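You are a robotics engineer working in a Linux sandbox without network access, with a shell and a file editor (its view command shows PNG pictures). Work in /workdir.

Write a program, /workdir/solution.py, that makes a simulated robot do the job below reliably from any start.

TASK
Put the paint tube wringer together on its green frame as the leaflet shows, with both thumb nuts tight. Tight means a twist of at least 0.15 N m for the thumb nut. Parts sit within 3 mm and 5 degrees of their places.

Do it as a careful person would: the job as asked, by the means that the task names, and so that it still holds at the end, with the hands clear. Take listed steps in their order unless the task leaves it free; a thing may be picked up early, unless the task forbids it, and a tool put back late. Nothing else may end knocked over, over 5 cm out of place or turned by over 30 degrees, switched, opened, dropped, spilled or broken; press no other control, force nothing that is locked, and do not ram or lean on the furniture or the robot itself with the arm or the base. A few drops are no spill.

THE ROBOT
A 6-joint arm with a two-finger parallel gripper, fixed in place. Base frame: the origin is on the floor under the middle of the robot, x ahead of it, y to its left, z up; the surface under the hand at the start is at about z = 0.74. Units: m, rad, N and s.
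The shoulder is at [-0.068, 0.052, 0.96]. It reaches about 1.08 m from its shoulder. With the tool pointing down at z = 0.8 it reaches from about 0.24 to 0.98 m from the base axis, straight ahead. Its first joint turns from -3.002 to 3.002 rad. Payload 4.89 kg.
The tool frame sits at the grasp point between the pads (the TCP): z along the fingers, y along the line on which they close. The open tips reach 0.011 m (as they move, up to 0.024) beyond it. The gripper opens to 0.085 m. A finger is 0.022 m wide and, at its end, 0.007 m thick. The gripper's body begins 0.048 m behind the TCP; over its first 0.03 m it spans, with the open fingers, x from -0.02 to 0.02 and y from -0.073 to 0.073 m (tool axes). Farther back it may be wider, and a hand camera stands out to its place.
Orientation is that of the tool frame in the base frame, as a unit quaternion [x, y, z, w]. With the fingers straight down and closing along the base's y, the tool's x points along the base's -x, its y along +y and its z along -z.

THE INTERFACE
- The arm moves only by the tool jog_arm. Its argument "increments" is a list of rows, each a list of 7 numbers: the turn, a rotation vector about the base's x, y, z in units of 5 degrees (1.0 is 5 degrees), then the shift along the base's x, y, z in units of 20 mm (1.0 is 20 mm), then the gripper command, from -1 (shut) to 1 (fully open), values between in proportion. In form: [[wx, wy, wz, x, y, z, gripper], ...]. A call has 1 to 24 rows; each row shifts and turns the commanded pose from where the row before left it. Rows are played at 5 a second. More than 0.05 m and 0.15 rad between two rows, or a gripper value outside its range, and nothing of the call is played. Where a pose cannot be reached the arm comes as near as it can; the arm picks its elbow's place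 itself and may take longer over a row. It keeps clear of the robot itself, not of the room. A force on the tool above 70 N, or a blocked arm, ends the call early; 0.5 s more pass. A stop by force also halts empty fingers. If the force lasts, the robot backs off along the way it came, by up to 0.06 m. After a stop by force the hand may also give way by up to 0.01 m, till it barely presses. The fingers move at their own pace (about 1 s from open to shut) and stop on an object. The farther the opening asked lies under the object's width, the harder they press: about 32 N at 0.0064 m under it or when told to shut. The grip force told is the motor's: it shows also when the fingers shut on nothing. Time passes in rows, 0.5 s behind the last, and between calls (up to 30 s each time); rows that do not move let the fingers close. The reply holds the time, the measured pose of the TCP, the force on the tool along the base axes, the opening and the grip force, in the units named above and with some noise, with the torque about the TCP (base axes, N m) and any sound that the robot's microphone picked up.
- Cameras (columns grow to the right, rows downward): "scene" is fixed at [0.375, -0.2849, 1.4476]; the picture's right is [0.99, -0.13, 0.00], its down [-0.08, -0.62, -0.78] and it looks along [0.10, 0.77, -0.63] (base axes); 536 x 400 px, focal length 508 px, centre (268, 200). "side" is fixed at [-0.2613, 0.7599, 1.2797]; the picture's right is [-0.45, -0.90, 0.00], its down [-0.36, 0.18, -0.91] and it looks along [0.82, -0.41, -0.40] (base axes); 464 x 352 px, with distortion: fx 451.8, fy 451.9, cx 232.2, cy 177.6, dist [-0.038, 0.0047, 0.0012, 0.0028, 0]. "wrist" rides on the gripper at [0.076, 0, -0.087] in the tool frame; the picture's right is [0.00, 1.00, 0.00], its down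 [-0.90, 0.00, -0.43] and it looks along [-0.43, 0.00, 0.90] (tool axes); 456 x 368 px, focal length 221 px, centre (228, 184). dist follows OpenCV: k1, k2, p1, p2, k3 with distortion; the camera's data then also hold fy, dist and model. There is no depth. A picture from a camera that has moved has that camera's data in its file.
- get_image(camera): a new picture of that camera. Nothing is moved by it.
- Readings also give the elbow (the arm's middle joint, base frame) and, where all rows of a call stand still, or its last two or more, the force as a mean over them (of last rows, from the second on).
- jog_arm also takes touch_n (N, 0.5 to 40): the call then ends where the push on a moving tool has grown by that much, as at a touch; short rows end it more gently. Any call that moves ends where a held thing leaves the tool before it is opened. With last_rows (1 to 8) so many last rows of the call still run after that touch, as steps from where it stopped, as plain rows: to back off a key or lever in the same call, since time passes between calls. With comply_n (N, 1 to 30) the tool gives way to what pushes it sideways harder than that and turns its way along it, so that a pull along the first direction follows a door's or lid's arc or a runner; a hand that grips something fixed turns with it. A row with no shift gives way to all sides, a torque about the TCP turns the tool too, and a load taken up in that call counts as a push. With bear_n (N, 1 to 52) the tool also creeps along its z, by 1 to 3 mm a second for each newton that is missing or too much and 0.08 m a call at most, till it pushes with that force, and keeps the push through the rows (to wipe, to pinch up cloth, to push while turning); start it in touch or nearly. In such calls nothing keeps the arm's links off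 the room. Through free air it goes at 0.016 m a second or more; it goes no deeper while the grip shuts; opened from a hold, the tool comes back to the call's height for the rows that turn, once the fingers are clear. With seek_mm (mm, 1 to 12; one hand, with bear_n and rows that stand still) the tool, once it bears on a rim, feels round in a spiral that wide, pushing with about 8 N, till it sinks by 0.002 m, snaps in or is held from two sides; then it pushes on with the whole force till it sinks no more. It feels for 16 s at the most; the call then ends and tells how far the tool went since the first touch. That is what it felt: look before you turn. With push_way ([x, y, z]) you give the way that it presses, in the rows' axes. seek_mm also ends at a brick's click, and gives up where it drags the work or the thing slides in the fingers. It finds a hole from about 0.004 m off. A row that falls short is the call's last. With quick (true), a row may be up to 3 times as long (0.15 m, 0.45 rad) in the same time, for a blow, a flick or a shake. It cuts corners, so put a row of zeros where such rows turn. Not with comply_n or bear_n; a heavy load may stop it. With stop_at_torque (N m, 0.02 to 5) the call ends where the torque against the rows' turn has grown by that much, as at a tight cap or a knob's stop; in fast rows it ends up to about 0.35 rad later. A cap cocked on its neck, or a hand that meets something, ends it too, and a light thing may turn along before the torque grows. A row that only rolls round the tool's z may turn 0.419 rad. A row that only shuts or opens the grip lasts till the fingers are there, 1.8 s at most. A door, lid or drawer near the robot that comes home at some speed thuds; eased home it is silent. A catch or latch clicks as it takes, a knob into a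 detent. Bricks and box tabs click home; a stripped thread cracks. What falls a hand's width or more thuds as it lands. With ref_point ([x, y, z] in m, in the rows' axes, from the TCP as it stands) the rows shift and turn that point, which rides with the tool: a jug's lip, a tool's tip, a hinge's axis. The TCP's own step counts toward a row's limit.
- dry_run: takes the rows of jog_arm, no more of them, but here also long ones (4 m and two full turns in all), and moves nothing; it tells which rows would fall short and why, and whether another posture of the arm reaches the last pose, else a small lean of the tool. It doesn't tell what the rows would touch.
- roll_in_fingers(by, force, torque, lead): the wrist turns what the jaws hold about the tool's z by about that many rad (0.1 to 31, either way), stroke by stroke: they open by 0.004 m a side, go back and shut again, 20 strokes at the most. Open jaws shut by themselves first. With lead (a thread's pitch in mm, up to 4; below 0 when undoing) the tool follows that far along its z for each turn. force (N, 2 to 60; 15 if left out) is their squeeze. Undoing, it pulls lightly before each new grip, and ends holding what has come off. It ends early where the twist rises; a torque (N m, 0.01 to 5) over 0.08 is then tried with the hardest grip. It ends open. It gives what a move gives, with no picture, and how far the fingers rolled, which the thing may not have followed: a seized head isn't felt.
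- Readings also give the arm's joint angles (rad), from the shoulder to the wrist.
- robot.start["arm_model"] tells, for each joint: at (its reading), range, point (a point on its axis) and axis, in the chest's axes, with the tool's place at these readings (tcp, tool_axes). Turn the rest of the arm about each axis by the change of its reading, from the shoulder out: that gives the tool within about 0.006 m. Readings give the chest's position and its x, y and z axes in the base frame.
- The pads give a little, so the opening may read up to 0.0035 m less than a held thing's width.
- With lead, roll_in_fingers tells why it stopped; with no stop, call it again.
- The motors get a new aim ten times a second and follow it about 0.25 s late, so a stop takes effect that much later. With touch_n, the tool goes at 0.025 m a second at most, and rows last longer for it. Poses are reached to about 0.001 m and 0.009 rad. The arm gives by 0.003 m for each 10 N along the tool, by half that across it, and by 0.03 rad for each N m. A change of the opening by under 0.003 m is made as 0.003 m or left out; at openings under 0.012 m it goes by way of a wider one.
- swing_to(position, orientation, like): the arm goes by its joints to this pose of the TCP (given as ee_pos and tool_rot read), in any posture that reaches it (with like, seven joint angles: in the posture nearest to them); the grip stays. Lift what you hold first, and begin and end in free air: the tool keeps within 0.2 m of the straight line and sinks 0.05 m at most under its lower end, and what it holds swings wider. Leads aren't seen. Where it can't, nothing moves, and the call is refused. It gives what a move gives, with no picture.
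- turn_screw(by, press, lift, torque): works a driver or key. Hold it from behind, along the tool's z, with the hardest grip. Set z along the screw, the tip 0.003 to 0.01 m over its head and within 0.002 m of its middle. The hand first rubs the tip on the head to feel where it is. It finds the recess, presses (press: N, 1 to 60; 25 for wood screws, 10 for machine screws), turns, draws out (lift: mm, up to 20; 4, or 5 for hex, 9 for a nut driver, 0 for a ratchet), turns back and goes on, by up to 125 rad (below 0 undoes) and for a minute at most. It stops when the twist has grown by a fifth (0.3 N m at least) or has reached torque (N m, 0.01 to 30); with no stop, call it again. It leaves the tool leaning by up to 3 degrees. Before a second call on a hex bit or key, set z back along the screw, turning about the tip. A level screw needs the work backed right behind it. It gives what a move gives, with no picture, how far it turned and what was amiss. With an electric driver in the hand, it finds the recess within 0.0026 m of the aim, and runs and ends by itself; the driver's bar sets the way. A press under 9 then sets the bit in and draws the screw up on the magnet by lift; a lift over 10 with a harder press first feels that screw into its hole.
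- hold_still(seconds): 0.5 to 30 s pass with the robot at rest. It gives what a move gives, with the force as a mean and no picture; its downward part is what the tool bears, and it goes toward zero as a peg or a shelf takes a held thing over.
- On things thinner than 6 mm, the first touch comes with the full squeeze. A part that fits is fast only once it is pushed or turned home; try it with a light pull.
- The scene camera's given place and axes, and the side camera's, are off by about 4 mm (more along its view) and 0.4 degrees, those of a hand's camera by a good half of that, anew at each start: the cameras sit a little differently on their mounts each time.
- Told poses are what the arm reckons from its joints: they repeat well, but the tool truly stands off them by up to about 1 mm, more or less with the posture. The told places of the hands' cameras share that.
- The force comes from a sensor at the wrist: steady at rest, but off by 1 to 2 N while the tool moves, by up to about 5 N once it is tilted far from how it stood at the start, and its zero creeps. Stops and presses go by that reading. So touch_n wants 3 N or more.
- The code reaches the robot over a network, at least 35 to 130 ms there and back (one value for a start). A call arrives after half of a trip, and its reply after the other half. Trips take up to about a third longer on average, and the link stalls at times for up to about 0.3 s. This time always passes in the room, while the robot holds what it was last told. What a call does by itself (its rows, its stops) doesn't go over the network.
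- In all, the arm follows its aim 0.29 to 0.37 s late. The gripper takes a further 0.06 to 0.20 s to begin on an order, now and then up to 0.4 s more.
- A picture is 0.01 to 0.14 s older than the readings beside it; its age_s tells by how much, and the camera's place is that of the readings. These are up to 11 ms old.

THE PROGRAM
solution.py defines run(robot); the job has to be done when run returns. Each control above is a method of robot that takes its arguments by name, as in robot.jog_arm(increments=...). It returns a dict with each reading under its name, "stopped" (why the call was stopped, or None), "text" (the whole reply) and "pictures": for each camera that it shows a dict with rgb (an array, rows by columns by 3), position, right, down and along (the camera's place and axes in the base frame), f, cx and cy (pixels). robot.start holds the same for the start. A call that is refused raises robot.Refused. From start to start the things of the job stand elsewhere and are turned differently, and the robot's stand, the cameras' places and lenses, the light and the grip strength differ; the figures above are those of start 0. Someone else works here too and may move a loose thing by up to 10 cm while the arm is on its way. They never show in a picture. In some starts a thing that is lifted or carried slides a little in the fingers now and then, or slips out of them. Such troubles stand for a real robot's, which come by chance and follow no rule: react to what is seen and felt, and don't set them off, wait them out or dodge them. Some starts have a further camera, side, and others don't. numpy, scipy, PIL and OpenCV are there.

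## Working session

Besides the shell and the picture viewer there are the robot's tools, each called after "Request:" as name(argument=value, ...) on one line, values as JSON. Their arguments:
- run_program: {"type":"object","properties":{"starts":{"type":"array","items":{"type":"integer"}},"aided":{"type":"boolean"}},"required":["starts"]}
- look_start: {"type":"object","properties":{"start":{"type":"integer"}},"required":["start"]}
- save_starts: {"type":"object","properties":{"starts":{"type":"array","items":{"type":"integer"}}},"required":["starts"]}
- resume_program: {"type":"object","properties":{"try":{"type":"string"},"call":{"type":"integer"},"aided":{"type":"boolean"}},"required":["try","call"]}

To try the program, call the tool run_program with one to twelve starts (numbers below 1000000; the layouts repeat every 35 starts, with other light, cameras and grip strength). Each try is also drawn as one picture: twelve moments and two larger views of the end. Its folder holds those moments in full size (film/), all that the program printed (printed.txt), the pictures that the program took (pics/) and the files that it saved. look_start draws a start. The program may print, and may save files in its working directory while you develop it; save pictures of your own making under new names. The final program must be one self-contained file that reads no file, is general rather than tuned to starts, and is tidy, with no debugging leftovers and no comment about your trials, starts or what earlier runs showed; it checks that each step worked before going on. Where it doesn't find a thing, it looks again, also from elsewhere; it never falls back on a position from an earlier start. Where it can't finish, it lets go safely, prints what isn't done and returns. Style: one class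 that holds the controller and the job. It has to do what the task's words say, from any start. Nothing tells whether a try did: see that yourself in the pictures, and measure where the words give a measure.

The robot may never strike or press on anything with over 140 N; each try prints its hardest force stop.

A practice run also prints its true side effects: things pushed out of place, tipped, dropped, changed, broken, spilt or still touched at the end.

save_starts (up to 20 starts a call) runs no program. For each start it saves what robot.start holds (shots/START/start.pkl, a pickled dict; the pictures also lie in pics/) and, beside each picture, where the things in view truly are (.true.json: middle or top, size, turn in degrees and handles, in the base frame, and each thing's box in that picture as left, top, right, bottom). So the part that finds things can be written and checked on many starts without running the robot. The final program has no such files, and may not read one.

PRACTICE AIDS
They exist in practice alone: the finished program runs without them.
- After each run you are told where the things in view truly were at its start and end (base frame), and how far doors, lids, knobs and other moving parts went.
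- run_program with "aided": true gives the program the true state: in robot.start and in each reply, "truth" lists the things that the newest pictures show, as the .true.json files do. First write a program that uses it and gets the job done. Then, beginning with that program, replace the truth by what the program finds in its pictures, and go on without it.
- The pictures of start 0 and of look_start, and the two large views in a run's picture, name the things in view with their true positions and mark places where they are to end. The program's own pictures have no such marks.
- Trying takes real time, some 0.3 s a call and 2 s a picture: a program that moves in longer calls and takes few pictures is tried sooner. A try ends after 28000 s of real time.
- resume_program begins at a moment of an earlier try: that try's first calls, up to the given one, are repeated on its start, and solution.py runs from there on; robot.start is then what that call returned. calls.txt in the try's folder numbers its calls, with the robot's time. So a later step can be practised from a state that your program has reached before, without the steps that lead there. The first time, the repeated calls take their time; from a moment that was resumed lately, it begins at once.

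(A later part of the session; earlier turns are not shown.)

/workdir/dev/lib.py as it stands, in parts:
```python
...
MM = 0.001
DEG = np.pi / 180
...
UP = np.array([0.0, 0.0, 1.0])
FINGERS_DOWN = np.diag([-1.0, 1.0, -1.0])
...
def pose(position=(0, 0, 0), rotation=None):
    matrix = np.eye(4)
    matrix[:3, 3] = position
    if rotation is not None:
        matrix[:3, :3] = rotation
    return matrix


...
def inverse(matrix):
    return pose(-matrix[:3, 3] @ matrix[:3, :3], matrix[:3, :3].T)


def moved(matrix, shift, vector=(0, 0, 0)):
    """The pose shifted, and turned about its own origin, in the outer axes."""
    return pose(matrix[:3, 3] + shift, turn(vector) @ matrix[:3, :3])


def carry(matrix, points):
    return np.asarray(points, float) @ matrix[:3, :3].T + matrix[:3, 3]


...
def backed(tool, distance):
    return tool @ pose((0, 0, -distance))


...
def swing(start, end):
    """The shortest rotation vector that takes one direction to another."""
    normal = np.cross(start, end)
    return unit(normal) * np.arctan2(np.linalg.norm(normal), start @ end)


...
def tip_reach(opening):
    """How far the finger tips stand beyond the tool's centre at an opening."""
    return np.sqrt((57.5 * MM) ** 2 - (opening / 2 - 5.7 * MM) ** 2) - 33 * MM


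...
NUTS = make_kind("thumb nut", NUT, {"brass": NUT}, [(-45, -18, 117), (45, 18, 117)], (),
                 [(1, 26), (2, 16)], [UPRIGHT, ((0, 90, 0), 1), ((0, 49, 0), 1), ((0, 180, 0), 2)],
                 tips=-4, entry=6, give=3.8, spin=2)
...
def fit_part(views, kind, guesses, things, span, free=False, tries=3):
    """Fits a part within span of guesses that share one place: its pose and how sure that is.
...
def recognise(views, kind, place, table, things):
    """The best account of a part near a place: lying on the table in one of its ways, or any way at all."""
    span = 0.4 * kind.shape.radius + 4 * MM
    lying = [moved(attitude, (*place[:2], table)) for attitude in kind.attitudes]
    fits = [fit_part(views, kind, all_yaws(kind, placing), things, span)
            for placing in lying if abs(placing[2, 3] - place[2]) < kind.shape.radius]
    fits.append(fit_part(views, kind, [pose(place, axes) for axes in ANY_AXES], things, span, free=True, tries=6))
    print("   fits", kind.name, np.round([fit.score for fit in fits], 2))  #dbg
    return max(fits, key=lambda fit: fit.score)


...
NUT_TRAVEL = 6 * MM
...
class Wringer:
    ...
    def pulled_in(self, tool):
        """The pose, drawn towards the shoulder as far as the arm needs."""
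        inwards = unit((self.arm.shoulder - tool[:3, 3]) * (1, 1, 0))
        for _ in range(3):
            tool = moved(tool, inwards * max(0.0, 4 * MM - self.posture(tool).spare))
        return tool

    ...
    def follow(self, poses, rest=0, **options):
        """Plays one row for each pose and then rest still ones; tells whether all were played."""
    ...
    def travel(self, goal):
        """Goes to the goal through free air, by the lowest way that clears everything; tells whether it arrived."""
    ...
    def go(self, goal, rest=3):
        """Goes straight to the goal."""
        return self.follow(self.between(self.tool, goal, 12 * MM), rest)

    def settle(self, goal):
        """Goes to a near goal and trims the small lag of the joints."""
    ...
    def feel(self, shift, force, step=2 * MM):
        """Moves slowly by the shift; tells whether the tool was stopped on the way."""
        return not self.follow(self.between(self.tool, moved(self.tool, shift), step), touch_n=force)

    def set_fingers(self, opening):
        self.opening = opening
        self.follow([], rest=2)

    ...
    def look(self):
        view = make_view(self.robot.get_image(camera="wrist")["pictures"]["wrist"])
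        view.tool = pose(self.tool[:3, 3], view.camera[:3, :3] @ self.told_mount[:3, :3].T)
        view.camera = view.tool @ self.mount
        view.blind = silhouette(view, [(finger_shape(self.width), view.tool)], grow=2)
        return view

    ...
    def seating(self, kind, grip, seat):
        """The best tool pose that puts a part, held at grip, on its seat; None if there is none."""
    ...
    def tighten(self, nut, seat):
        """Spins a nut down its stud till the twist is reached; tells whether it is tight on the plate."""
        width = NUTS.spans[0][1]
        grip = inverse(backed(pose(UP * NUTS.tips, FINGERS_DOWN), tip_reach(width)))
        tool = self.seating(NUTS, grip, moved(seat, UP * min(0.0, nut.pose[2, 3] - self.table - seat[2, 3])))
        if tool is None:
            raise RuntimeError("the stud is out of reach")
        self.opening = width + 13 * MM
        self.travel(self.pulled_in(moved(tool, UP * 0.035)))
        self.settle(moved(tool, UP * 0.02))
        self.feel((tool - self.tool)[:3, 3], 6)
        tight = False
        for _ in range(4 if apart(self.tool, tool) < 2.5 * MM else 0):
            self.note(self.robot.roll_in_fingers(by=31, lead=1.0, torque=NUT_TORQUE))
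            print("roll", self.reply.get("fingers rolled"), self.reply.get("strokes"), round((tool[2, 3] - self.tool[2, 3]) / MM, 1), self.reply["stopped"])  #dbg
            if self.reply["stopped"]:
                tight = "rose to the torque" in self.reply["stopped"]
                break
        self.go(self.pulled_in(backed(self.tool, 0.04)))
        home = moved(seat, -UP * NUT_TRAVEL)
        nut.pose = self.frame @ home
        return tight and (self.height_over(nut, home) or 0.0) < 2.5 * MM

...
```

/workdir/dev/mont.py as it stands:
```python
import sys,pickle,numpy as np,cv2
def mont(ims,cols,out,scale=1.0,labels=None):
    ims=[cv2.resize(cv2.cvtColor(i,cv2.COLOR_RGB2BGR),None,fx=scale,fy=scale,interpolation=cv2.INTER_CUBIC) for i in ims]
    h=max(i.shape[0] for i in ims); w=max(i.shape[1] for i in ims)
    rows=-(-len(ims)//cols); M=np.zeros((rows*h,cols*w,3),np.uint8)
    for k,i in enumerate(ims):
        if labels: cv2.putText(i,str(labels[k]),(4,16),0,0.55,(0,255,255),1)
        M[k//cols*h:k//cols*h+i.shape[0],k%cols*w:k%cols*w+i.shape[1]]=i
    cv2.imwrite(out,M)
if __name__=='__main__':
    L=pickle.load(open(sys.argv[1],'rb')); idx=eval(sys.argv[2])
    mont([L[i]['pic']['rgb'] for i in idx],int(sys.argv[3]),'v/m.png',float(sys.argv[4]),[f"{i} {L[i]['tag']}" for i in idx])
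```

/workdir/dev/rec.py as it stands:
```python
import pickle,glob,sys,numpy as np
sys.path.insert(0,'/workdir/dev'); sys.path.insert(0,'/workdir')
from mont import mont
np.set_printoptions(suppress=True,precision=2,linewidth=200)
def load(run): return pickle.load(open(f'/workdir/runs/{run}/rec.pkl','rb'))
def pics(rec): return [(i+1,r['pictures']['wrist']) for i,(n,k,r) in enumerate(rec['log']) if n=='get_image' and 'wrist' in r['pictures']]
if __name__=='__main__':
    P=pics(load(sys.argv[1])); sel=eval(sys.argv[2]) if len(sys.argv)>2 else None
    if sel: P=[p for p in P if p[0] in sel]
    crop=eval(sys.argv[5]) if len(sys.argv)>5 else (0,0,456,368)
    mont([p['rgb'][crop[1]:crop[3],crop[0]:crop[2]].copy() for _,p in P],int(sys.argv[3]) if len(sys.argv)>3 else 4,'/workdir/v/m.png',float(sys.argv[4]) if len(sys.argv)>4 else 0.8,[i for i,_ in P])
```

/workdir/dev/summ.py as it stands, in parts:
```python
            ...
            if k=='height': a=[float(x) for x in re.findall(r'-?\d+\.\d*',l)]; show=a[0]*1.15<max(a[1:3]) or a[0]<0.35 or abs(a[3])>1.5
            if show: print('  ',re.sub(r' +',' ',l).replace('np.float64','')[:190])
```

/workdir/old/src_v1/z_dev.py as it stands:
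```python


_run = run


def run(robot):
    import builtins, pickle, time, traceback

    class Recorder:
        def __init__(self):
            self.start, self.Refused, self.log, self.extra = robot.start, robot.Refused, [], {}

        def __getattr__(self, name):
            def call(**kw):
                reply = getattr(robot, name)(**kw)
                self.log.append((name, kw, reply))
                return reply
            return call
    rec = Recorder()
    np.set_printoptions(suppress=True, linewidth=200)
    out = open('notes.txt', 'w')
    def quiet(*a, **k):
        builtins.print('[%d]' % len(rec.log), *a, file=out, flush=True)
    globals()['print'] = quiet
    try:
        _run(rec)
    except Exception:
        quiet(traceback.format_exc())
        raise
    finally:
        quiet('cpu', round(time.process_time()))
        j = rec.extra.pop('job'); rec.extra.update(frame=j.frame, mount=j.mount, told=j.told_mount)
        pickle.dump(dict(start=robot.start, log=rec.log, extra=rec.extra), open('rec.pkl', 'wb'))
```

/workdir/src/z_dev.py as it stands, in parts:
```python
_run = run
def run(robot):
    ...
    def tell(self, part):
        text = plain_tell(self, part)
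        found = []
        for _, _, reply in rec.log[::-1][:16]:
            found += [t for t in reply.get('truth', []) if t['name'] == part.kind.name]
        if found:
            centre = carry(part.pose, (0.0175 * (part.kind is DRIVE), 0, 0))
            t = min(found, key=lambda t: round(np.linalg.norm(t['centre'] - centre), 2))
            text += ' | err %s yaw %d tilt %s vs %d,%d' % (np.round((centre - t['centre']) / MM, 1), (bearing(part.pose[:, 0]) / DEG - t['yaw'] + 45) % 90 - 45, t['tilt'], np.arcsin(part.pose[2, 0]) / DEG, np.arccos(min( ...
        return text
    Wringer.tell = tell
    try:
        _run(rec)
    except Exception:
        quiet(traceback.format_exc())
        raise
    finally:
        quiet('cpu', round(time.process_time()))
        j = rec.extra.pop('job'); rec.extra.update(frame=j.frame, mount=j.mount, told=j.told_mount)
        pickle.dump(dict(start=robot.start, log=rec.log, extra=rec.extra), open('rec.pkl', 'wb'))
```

```bash
cd /workdir/dev; sed -i 's/np.arcsin(part.pose\[2, 0\])/np.arcsin(np.clip(part.pose[2, 0], -1, 1))/; s/np.arccos(min(1, part.pose\[2, 2\]))/np.arccos(np.clip(part.pose[2, 2], -1, 1))/' ../src/z_dev.py; sed -i "s/            if show: print/            if k=='lost': l=l.split(' x[')[0]\n            if k=='inspect' and 'roller' in l and 'DR' not in sys.argv: show=False\n            if k=='measured' and 'roller' in l and 'DR' not in sys.argv: show=False\n            if show: print/" summ.py;  python3 summ.py 020 v | sed 's/ measured | err/ err/' | cut -c1-150
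```

```text
== 020_start3 grips 23 parks 7 inspects 17 lost 7 drags 0 | dri0.6 bra-0.6 bra-0.6 upp0.2 pre-0.1 pre-0.3 bri0.4 thu-0.4 thu-0.3 ['[592] cpu 697']
   [59] lost brass spacer [ 107. -149.1 6. ]
   [74] inspect brass spacer [ 107. -149. 6.] 0.63
   [74] measured brass spacer [ 106.2 -149.3 5.7] x[-0.87 -0.49 0. ] z[0. 0. 1.] err [ 0.2 -0.3 -1. ] yaw 0 tilt 0 vs 0,0 0.63 0.72 0.77
   [118] sight upper roller 0.09 [-18.5 22. 0. ] 16
   [199] inject bridge plate [-112. 9. 151.]
   [200] lost bridge plate [-112.4 9.4 5. ]
   [222] inspect bridge plate [-135. 5. 6.] 0.72
   [222] measured bridge plate [-122.4 1. 10.4] x[-0.96 0.26 -0.1 ] z[-0.1 0.02 0.99] measured free | err [ 0.5 -1.4 -1.3] yaw 0 tilt 6 vs -5,5 0.72 0
   [222] grip bridge plate 83 tilt 1 regrips 1 gap 13.3 width 0.056
   [229] parking 0 -5 1
   [231] set down -0.5
   [241] inspect bridge plate [-216. 11. 5.] 0.79
   [241] measured bridge plate [-216.4 11.6 4.8] x[-0.97 0.25 0. ] z[0. 0. 1.] err [ 0.4 -0.5 -0.9] yaw 0 tilt 0 vs 0,0 0.79 0.87 0.82
   [250] inject bridge plate [-103. 5. 150.]
   [251] lost bridge plate [-103.4 4.5 5. ]
   [273] inspect bridge plate [-115. 10. 6.] 0.73
   [273] measured bridge plate [-108.2 -1.5 9.2] x[ 0.2 -0.98 0. ] z[-0.15 -0.03 0.99] measured free | err [-0.2 -1.2 -0.6] yaw 0 tilt 9 vs 0,8 0.73 0
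   [273] grip bridge plate 97 tilt 27 regrips 1 gap 8.9 width 0.056
   [280] parking 0 -25 1
   [282] set down -0.1
   [292] inspect bridge plate [-216. 37. 5.] 0.85
   [292] measured bridge plate [-215.8 36.8 4.6] x[-0.84 0.55 0. ] z[0. 0. 1.] err [ 0.6 -1.1 -1.1] yaw 0 tilt 0 vs 0,0 0.85 0.93 0.84
   [301] inject bridge plate [-80. 13. 150.]
   [302] lost bridge plate [-79.9 12.7 5. ]
   [324] inspect bridge plate [-100. 30. 6.] 0.72
   [324] measured bridge plate [-100.7 20.5 10. ] x[0.16 0.99 0. ] z[-0.2 0.03 0.98] measured free | err [ 0.6 -0.9 -0.7] yaw 0 tilt 11 vs 0,11 0.72 0
   [324] grip bridge plate 108 tilt 23 regrips 1 gap 4.7 width 0.056
   [331] parking 0 -20 1
   [333] set down -0.7
   [343] inspect bridge plate [-216. 37. 5.] 0.82
   [343] measured bridge plate [-216.7 36. 4.5] x[0.16 0.99 0. ] z[0. 0. 1.] err [ 0.4 -1.1 -1.2] yaw 0 tilt 0 vs 0,0 0.82 0.87 0.89
   [363] grip thumb nut 51 tilt 5 regrips 0 gap 2.1 width 0.026000000000000002
   [372] inject thumb nut [ 18. 27. 165.]
   [373] lost thumb nut [18.1 25.8 8. ]
   [394] inspect thumb nut [ 15. 155. 6.] 0.69
   [394] measured thumb nut [ 18.1 151.4 7.9] x[0.71 0.71 0. ] z[0. 0. 1.] err [ 0.1 -1.1 -0.8] yaw 28 tilt 0 vs 0,0 0.69 0.73 0.9
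   [430] inject thumb nut [ 63. 25. 154.]
   [431] lost thumb nut [62.8 24.8 8. ]
   [453] inspect thumb nut [120. 125. 6.] 0.61
   [453] measured thumb nut [122. 132. 12.7] x[ 0. -0. -1.] z[ 0.75 -0.66 0. ] err [ 0.1 -1.2 -1. ] yaw 1 tilt 90 vs -90,89 0.61 0.67 0.82
   [453] grip thumb nut 100 tilt 35 regrips 1 gap 11.1 width 0.026000000000000002
   [460] parking 0 -55 1
   [462] set down 0.2
   [473] inspect thumb nut [336. -60. 12.] 0.55
   [473] measured thumb nut [335.1 -59.2 6.6] x[-0.9 -0.43 -0.04] z[-0.04 -0.02 1. ] measured free | err [-0.1 -1. -2.1] yaw 35 tilt 0 vs -2,2 0.55 0.
   [473] grip thumb nut 75 tilt 2 regrips 1 gap 13.1 width 0.026000000000000002
   [480] parking 0 0 1
   [482] set down -1.2
   [492] inspect thumb nut [336. -60. 7.] 0.62
   [492] measured thumb nut [336. -60.3 7.7] x[ 0.71 0.71 -0. ] z[0. 0. 1.] err [-0.1 -0.5 -1. ] yaw -35 tilt 0 vs 0,0 0.62 0.66 0.88
   [501] inject thumb nut [ 63. 12. 154.]
   [502] lost thumb nut [63.1 12.1 8. ]
   [524] inspect thumb nut [ 90. 105. 11.] 0.66
   [524] measured thumb nut [83.5 99. 12.7] x[-0. 0. -1.] z[-0.31 0.95 0. ] err [-0.5 -1.4 -1. ] yaw -1 tilt 90 vs -90,89 0.66 0.74 0.79
   [524] grip thumb nut 144 tilt 0 regrips 2 gap 13.3 width 0.026000000000000002
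   [531] parking 1 0 2
   [533] set down -0.2
   [543] inspect thumb nut [ 72. -132. 13.] 0.68
   [543] measured thumb nut [ 71.5 -132. 12.5] x[-0. 0. -1.] z[-0.87 0.49 0. ] err [-0. -0.5 -1.2] yaw -2 tilt 90 vs -90,89 0.68 0.77 0.77
   [543] grip thumb nut 106 tilt 36 regrips 1 gap 9.8 width 0.026000000000000002
   [550] parking 0 -55 1
   [552] set down -0.0
   [562] inspect thumb nut [ 24. -132. 11.] 0.54
   [562] measured thumb nut [ 24.3 -133.2 7.8] x[0.71 0.71 0. ] z[0. 0. 1.] err [-0.4 -1.1 -0.9] yaw -39 tilt 0 vs 0,0 0.54 0.66 0.66
   [578] height thumb nut [0.62 0.5 0.36] [-1.6 1.4 7.3]
== 020_start5 grips 16 parks 2 inspects 11 lost 5 drags 2 | dri0.7 bra-0.0 bra-0.5 upp0.4 pre-0.3 pre-0.2 bri0.6 thu4.9 thu-0.7 thu0.2 ['[463] cpu 512
   [43] lost drive roller [77.5 44.5 15.6]
   [160] lost pressure block [-124.7 68.2 7. ]
   [175] inspect pressure block [-121. 65. 6.] 0.69
   [175] measured pressure block [-123.1 62.3 6.7] x[0.91 0.4 0. ] z[0. 0. 1.] err [-0.3 -0.4 -0.5] yaw 0 tilt 0 vs 0,0 0.69 0.78 0.77
   [232] inject bridge plate [-14. -75. 150.]
   [233] lost bridge plate [-13.9 -75.3 5. ]
   [255] inspect bridge plate [ 5. -80. 6.] 0.8
   [255] measured bridge plate [-10.1 -78.5 4.7] x[-1. -0.03 0. ] z[0. 0. 1.] err [ 0.1 0.1 -0.5] yaw 0 tilt 0 vs 0,0 0.8 0.83 0.92
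   [255] drag bridge plate [-10.1 -78.5 4.7] x[-1. -0.03 0. ] z[0. 0. 1.] err [ 0.1 0.1 -0.5] yaw 0 tilt 0 vs 0,0 way [-0. -1. 0.] tilt 0
   [257] touch [0.4 0.4 0.3]
   [258] dragged None [-34. -34. 0.] [2.1, 2.7, 7.3]
   [267] inspect bridge plate [ -10. -117. 5.] 0.78
   [267] measured bridge plate [ -10.1 -126.9 4.8] x[-1. -0.04 0. ] z[0. 0. 1.] err [-0.1 -0. -0.4] yaw 0 tilt 0 vs 0,0 0.78 0.82 0.91
   [276] inject bridge plate [ -6. -72. 150.]
   [277] lost bridge plate [ -5.2 -72.2 5. ]
   [299] inspect bridge plate [ 5. -80. 6.] 0.78
   [299] measured bridge plate [ -5.7 -78.2 5. ] x[-1. 0.07 0. ] z[0. 0. 1.] err [-0.5 0.3 -0.2] yaw 0 tilt 0 vs 0,0 0.78 0.81 0.93
   [299] drag bridge plate [ -5.7 -78.2 5. ] x[-1. 0.07 0. ] z[0. 0. 1.] err [-0.5 0.3 -0.2] yaw 0 tilt 0 vs 0,0 way [-0. -1. 0.] tilt 0
   [301] touch [ 0.2 -0.1 -0.1]
   [302] dragged None [-34. -34. -0.] [2.0, 2.8, 7.0]
   [311] inspect bridge plate [ -6. -117. 5.] 0.81
   [311] measured bridge plate [ -5.9 -127. 5. ] x[-1. 0.09 0. ] z[0. 0. 1.] err [-0.2 -0.1 -0.1] yaw 0 tilt 0 vs 0,0 0.81 0.86 0.9
   [320] inject bridge plate [ -0. -0. 150.]
   [321] lost bridge plate [-0.7 -0.2 5. ]
   [343] inspect bridge plate [ -35. -130. 6.] 0.88
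   [343] measured bridge plate [ -38.2 -131.4 4.7] x[ 0.93 0.36 -0. ] z[-0. -0. -1.] err [-0.1 -0.4 -0.5] yaw 0 tilt 180 vs 0,179 0.88 0.93 0.9
   [343] grip bridge plate 170 tilt 35 regrips 2 gap 11.7 width 0.056
   [350] parking 1 -54 1
   [352] set down 1.0
   [362] inspect bridge plate [ 23. -204. 59.] 0.81
   [362] measured bridge plate [ 23.8 -204.1 57.7] x[-0. -0. -1.] z[-0.93 -0.36 0. ] err [ 0.3 0.4 -0.5] yaw 0 tilt 90 vs -89,89 0.81 0.91 0.8
   [362] grip bridge plate 99 tilt 35 regrips 1 gap 13.3 width 0.056
   [369] parking 0 -55 1
   [371] set down 0.2
   [381] inspect bridge plate [ 25. -228. 11.] 0.79
   [381] measured bridge plate [ 25.6 -227.7 4.8] x[-0.93 -0.37 0. ] z[0. 0. 1.] err [-0.1 -0.6 -0.4] yaw 0 tilt 0 vs 0,0 0.79 0.83 0.9
   [412] insert thumb nut 0 short 4.9 [0.8 0.4] [-0.8, 0.2, 0.4] [-0.03, 0.01, -0.02]
   [413] seek stopped in row 6: it sank and bears again, or is held from two sides; the commanded pose is now the measured one [-0.0003, 0.0001, -0.00
   [462] height thumb nut [0.8 0.75 0.35] [-1.7 -0.8 7. ]
== 020_start6 grips 8 parks 1 inspects 4 lost 1 drags 0 | dri0.9 bra-0.5 bra-0.2 upp-0.3 pre-0.7 pre-0.5 ['ValueError: cannot convert float NaN to int
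   [161] inject bridge plate [ 13. -32. 150.]
   [162] lost bridge plate [ 12.3 -31.9 5. ]
   [184] inspect bridge plate [ 75. -135. 6.] 0.8
   [184] measured bridge plate [ 74. -134.9 4.5] x[ 0.85 0.52 -0. ] z[-0. -0. -1.] err [-0.7 -1. -1. ] yaw 0 tilt 180 vs 0,179 0.8 0.85 0.9
   [184] grip bridge plate 169 tilt 35 regrips 2 gap 11.7 width 0.056
   [191] parking 1 -55 1
   [193] set down 2.1
   [203] inspect bridge plate [ 24. -179. 60.] 0.75
== 020_start12 grips 20 parks 4 inspects 14 lost 6 drags 0 | dri0.8 bra-0.1 bra-0.1 upp0.1 pre-0.6 pre-0.5 bri0.2 thu5.6 thu-0.4 thu-0.2 ['[555] cpu 5
   [42] lost drive roller [ 190.6 -151.3 15.6]
   [104] grip brass spacer 85 tilt 20 regrips 1 gap 13.1 width 0.024
   [111] parking 0 20 1
   [113] set down -0.3
   [123] inspect brass spacer [-264. -107. 6.] 0.55
   [123] measured brass spacer [-264.3 -106.8 5.9] x[-0.4 0.92 0. ] z[0. 0. 1.] err [ 0.1 -0.2 0.6] yaw 0 tilt 0 vs 0,0 0.55 0.71 0.61
   [220] inject bridge plate [ 1. -18. 148.]
   [221] lost bridge plate [ 1.8 -18.1 5. ]
   [243] inspect bridge plate [ 50. -130. 6.] 0.77
   [243] measured bridge plate [ 44.1 -134.8 4.4] x[-0.77 -0.63 -0. ] z[ 0. 0. -1.] err [-0.6 -0.2 0. ] yaw 0 tilt 180 vs 0,179 0.77 0.81 0.91
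   [243] grip bridge plate 168 tilt 35 regrips 2 gap 11.7 width 0.056
   [250] parking 1 -55 1
   [252] set down -0.2
   [262] inspect bridge plate [ -72. -203. 57.] 0.73
   [262] measured bridge plate [ -72.5 -202.5 57.4] x[-0. -0. -1.] z[-0.78 -0.63 0. ] err [-0. -0.1 0. ] yaw 0 tilt 90 vs -89,89 0.73 0.85 0.72
   [262] grip bridge plate 99 tilt 35 regrips 1 gap 13.3 width 0.056
   [269] parking 0 -55 1
   [271] set down -0.6
   [281] inspect bridge plate [ -95. -227. 10.] 0.84
   [281] measured bridge plate [ -95.3 -227.2 4.6] x[0.77 0.64 0. ] z[0. 0. 1.] err [0.4 0.4 0.2] yaw 0 tilt 0 vs 0,0 0.84 0.9 0.88
   [290] inject bridge plate [-37. -87. 150.]
   [291] lost bridge plate [-37.1 -87.1 5. ]
   [313] inspect bridge plate [-20. -85. 6.] 0.81
   [313] measured bridge plate [-36.9 -88.4 4.5] x[-0.98 -0.18 0. ] z[0. 0. 1.] err [ 0.5 -0.2 0.2] yaw 0 tilt 0 vs 0,0 0.81 0.85 0.9
   [322] inject bridge plate [-46. -48. 150.]
   [323] lost bridge plate [-20.7 -45.2 5. ]
   [345] inspect bridge plate [-20. -90. 6.] 0.81
   [345] measured bridge plate [-36.2 -83.9 4.5] x[-0.97 0.25 0. ] z[0. 0. 1.] err [0.3 0.5 0.2] yaw 0 tilt 0 vs 0,0 0.81 0.86 0.9
   [384] insert thumb nut 0 short 5.6 [0.5 0. ] [-1.4, -0.2, 0.1] [-0.03, -0.13, -0.01]
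   [385] seek stopped in row 6: it sank and bears again, or is held from two sides; the commanded pose is now the measured one [-0.0002, -0.0003, -0.0
   [407] inject thumb nut [-80. -40. 165.]
   [408] lost thumb nut [-79.8 -39.4 8. ]
   [430] inspect thumb nut [-90. -50. 11.] 0.57
   [430] measured thumb nut [-87.6 -43.2 6.6] x[-0.95 0.32 -0.05] z[-0.04 0.02 1. ] measured free | err [ 0.3 0.6 -0.8] yaw -11 tilt 0 vs -2,2 0.57 0.
   [430] grip thumb nut 86 tilt 12 regrips 1 gap 8.3 width 0.026000000000000002
   [445] inspect thumb nut [-87. -43. 7.] 0.0
   [466] inspect thumb nut [-115. 0. 6.] 0.62
   [466] measured thumb nut [-115.9 -0.8 7.8] x[ 0.71 0.7 -0. ] z[0. 0. 1.] err [ 0.1 -0.4 0.4] yaw -41 tilt 0 vs 0,0 0.62 0.67 0.85
   [475] inject thumb nut [ 7. 10. 165.]
   [476] lost thumb nut [ 8.1 12.8 8. ]
   [498] inspect thumb nut [ 0. 15. 111.] 0.58
   [498] measured thumb nut [ -1.2 10.8 109.8] x[-0.64 -0.77 -0.06] z[-0.04 -0.05 1. ] measured free | err [ 0.8 0.1 -0.5] yaw 24 tilt 0 vs -3,3 0.58 
   [498] grip thumb nut 85 tilt 3 regrips 1 gap 7.8 width 0.026000000000000002
   [505] parking 0 -5 1
   [507] set down -0.7
   [517] inspect thumb nut [ 1. -132. 7.] 0.55
   [517] measured thumb nut [ 0.6 -131.4 7.7] x[ 0.71 0.7 -0. ] z[0. 0. 1.] err [-0. -0.2 0.3] yaw 23 tilt 0 vs 0,0 0.55 0.65 0.72
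   [542] height thumb nut [0.67 0.34 0.28] [-2.3 0.9 6.5]
   [554] height thumb nut [0.64 0.28 0.35] [-2. 1.5 6.4]
```

```bash
cd /workdir/dev; cat > t6.py <<'EOF'
from rec import *
import collections,os
r=load('018_start27')
for i,(n,k,rep) in enumerate(r['log'],1):
    if n=='roll_in_fingers': print(i,k,rep['text'].replace('\n',' | ')[:330],'...',rep['text'].replace('\n',' | ')[-260:],'\n')
keys=collections.Counter(); snd=collections.Counter()
for d in glob.glob('/workdir/runs/01[4-9]*')+glob.glob('/workdir/runs/020*'):
    if not os.path.exists(d+'/rec.pkl'): continue
    r=load(os.path.basename(d))
    for n,k,rep in r['log']:
        keys.update(rep.keys())
        for key in rep:
            if 'sound' in key or 'heard' in key: snd[(n,str(rep[key])[:40])]+=1
print(keys); print(snd.most_common(20))
EOF
python3 t6.py
```

```text
207 {'by': 31, 'lead': 1.0, 'torque': 0.25} time_s: 531.8 | ee_pos: [0.6336, 0.6419, 0.8758] | tool_rot: [0.842, 0.539, -0.003, 0.004] | wrist_force: [0.0, 0.5, -0.5] | mean force: [-0.19, 0.62, -0.69] | wrist_torque: [-0.06, 0.0, 0.0] | width: 0.0389 | grip_force: 0.1 | joint angles: [0.688, 1.031, 0.0, 0.691, 1.717, 1.578, 2.691] | elbow: [0.3379, 0.237, 1.178] | chest  ... | grip_force: 0.1 | joint angles: [0.688, 1.031, 0.0, 0.691, 1.717, 1.578, 2.691] | elbow: [0.3379, 0.237, 1.178] | chest position: [0.0001, 0.0001, 0.9602] | chest axes: [[1.0, 0.0, 0.0], [0.0, 1.0, 0.0], [0.0, 0.0, 1.0]] | fingers rolled: 18.326 | strokes: 7 

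208 {'by': 31, 'lead': 1.0, 'torque': 0.25} time_s: 596.5 | ee_pos: [0.634, 0.6419, 0.8725] | tool_rot: [0.842, 0.539, -0.007, -0.002] | wrist_force: [-0.4, 0.8, -0.8] | mean force: [-0.06, 0.74, -0.9] | wrist_torque: [-0.12, -0.07, 0.0] | width: 0.0389 | grip_force: 0.1 | joint angles: [0.684, 1.04, 0.0, 0.682, 1.709, 1.566, 2.688] | elbow: [0.34, 0.2369, 1.175] | chest  ... 9 | grip_force: 0.1 | joint angles: [0.684, 1.04, 0.0, 0.682, 1.709, 1.566, 2.688] | elbow: [0.34, 0.2369, 1.175] | chest position: [0.0001, 0.0001, 0.9602] | chest axes: [[1.0, 0.0, 0.0], [0.0, 1.0, 0.0], [0.0, 0.0, 1.0]] | fingers rolled: 15.708 | strokes: 6 

209 {'by': 31, 'lead': 1.0, 'torque': 0.25} time_s: 632.9 | ee_pos: [0.634, 0.6418, 0.8716] | tool_rot: [-0.447, 0.895, -0.001, -0.006] | wrist_force: [-0.5, 0.7, -0.8] | mean force: [-0.22, 0.8, -0.94] | wrist_torque: [-0.11, -0.07, 0.0] | width: 0.0396 | grip_force: 0.1 | joint angles: [0.684, 1.038, 0.0, 0.688, 1.714, 1.569, -0.243] | elbow: [0.3391, 0.2369, 1.176] | c ... 14, 1.569, -0.243] | elbow: [0.3391, 0.2369, 1.176] | chest position: [0.0001, 0.0001, 0.9602] | chest axes: [[1.0, 0.0, 0.0], [0.0, 1.0, 0.0], [0.0, 0.0, 1.0]] | fingers rolled: 3.927 | strokes: 4 | stopped: the twist at the wrist rose to the torque asked for 

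242 {'by': 31, 'lead': 1.0, 'torque': 0.25} time_s: 751.0 | ee_pos: [0.7228, 0.6035, 0.8757] | tool_rot: [0.841, 0.542, 0.001, 0.0] | wrist_force: [-0.5, 1.0, -0.6] | mean force: [-0.59, 0.73, -0.79] | wrist_torque: [-0.15, -0.07, 0.0] | width: 0.0392 | grip_force: 0.0 | joint angles: [0.588, 1.185, 0.0, 0.393, 1.58, 1.571, 2.585] | elbow: [0.384, 0.2239, 1.1199] | chest  ... | grip_force: 0.0 | joint angles: [0.588, 1.185, 0.0, 0.393, 1.58, 1.571, 2.585] | elbow: [0.384, 0.2239, 1.1199] | chest position: [0.0001, 0.0001, 0.9602] | chest axes: [[1.0, 0.0, 0.0], [0.0, 1.0, 0.0], [0.0, 0.0, 1.0]] | fingers rolled: 18.326 | strokes: 7 

243 {'by': 31, 'lead': 1.0, 'torque': 0.25} time_s: 815.0 | ee_pos: [0.7228, 0.6034, 0.8741] | tool_rot: [0.841, 0.54, -0.005, 0.004] | wrist_force: [-0.6, 0.7, -1.0] | mean force: [-0.88, 0.74, -0.92] | wrist_torque: [-0.11, -0.1, -0.01] | width: 0.0392 | grip_force: 0.0 | joint angles: [0.592, 1.206, 0.0, 0.349, 1.546, 1.58, 2.592] | elbow: [0.3861, 0.2271, 1.111] | che ... | grip_force: 0.0 | joint angles: [0.592, 1.206, 0.0, 0.349, 1.546, 1.58, 2.592] | elbow: [0.3861, 0.2271, 1.111] | chest position: [0.0001, 0.0001, 0.9602] | chest axes: [[1.0, 0.0, 0.0], [0.0, 1.0, 0.0], [0.0, 0.0, 1.0]] | fingers rolled: 15.708 | strokes: 6 

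244 {'by': 31, 'lead': 1.0, 'torque': 0.25} time_s: 850.9 | ee_pos: [0.7229, 0.6037, 0.8739] | tool_rot: [-0.402, 0.916, -0.003, -0.001] | wrist_force: [-1.0, 0.6, -1.4] | mean force: [-0.89, 0.83, -1.28] | wrist_torque: [-0.09, -0.14, 0.0] | width: 0.0396 | grip_force: 0.1 | joint angles: [0.59, 1.196, 0.0, 0.374, 1.566, 1.576, -0.237] | elbow: [0.385, 0.2258, 1.116] | c ... 566, 1.576, -0.237] | elbow: [0.385, 0.2258, 1.116] | chest position: [0.0001, 0.0001, 0.9602] | chest axes: [[1.0, 0.0, 0.0], [0.0, 1.0, 0.0], [0.0, 0.0, 1.0]] | fingers rolled: 3.927 | strokes: 4 | stopped: the twist at the wrist rose to the torque asked for 

Counter({'stopped': 9362, 'text': 9362, 'truth': 9362, 'pictures': 9362, 'time_s': 6826, 'ee_pos': 6826, 'tool_rot': 6826, 'wrist_force': 6826, 'wrist_torque': 6826, 'width': 6826, 'grip_force': 6826, 'joint angles': 6826, 'elbow': 6826, 'chest position': 6826, 'chest axes': 6826, "joints allow a turn about the tool's z of": 6695, 'mean force': 5673, 'taken': 2536, 'fingers rolled': 131, 'strokes': 131, 'stopped in row 4': 80, 'stopped in row 5': 65, 'stopped in row 9': 47, 'stopped in row 6': 41, 'stopped in row 8': 37, 'stopped in row 16': 30, 'stopped in row 3': 18, 'heard': 16, 'stopped in row 19': 13, 'stopped in row 7': 13, 'stopped in row 10': 11, 'the tool went since the first touch': 5, 'stopped in row 12': 4, 'stopped in row 2': 4, 'stopped in row 15': 4, 'stopped in row 11': 3, 'stopped in row 24': 2, 'stopped in row 20': 2, 'stopped in row 14': 1, 'out of reach, approached as far as the arm can': 1, 'stopped in row 21': 1})
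[(('jog_arm', 'thud'), 16)]
```

```bash
cd /workdir && python3 - <<'EOF'
s=open('src/b_view.py').read()
s=s.replace('''    print("   fits"''','''    downs = kind.downs @ fits[-1].pose[:3, :3].T
    slant = swing(downs[downs[:, 2].argmin()], -UP)
    if fits[-1].score and np.linalg.norm(slant) < 8 * DEG and kind.spin != 0:
        fits.append(fit_part(views, kind, [moved(fits[-1].pose, 0, slant)], things, 2 * MM))
    print("   fits"''')
s=s.replace('''    """The best account of a part near a place: lying on the table in one of its ways, or any way at all."""''','''    """The best account of a part near a place: on the table in one of its ways, any way at all, or level on something."""''')
open('src/b_view.py','w').write(s)
s=open('src/z_dev.py').read()
s=s.replace('''        _run(rec)
''','''        _run(rec)
        job = rec.extra['job']
        if CHECK and not job.to_do:
            for seat in NUTS.seats:
                def yaw():
                    job.look()
                    place = carry(job.frame @ seat, (0, 0, 0))
                    return min((t for t in rec.log[-1][2]['truth'] if t['name'] == 'thumb nut'), key=lambda t: np.linalg.norm(t['centre'] - place))['yaw']
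                grip = inverse(backed(pose(UP * NUTS.tips, FINGERS_DOWN), tip_reach(0.026)))
                tool = job.seating(NUTS, grip, moved(seat, -UP * NUT_TRAVEL))
                job.opening = 0.039
                job.travel(job.pulled_in(moved(tool, UP * 0.035)))
                job.settle(moved(tool, UP * 0.02))
                job.feel((tool - job.tool)[:3, 3], 6)
                out = [yaw()]
                job.set_fingers(0.0)
                zero = job.reply['wrist_torque'][2]
                for _ in range(14):
                    job.follow([moved(job.tool, 0, -UP * 1.0 * DEG)], rest=2)
                    out.append((round(zero - job.reply['wrist_torque'][2], 2), yaw()) if _ % 2 else round(zero - job.reply['wrist_torque'][2], 2))
                    if abs(zero - job.reply['wrist_torque'][2]) > 0.3:
                        break
                print('check', out, yaw())
                job.set_fingers(0.039)
                job.go(job.pulled_in(backed(job.tool, 0.04)))
''')
open('src/z_dev.py','w').write(s)
EOF
cat > build.sh <<'EOF'
cd /workdir
cat src/a_geom.py src/b_view.py src/c_ctrl.py src/d_job.py > dev/lib.py
(cat dev/lib.py; echo "INJECT = ${1:-None}"; echo "CHECK = ${2:-False}"; cat src/z_dev.py) > solution.py
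python3 -c "import solution"
EOF
sh build.sh None True
```

```text
(no output)
```

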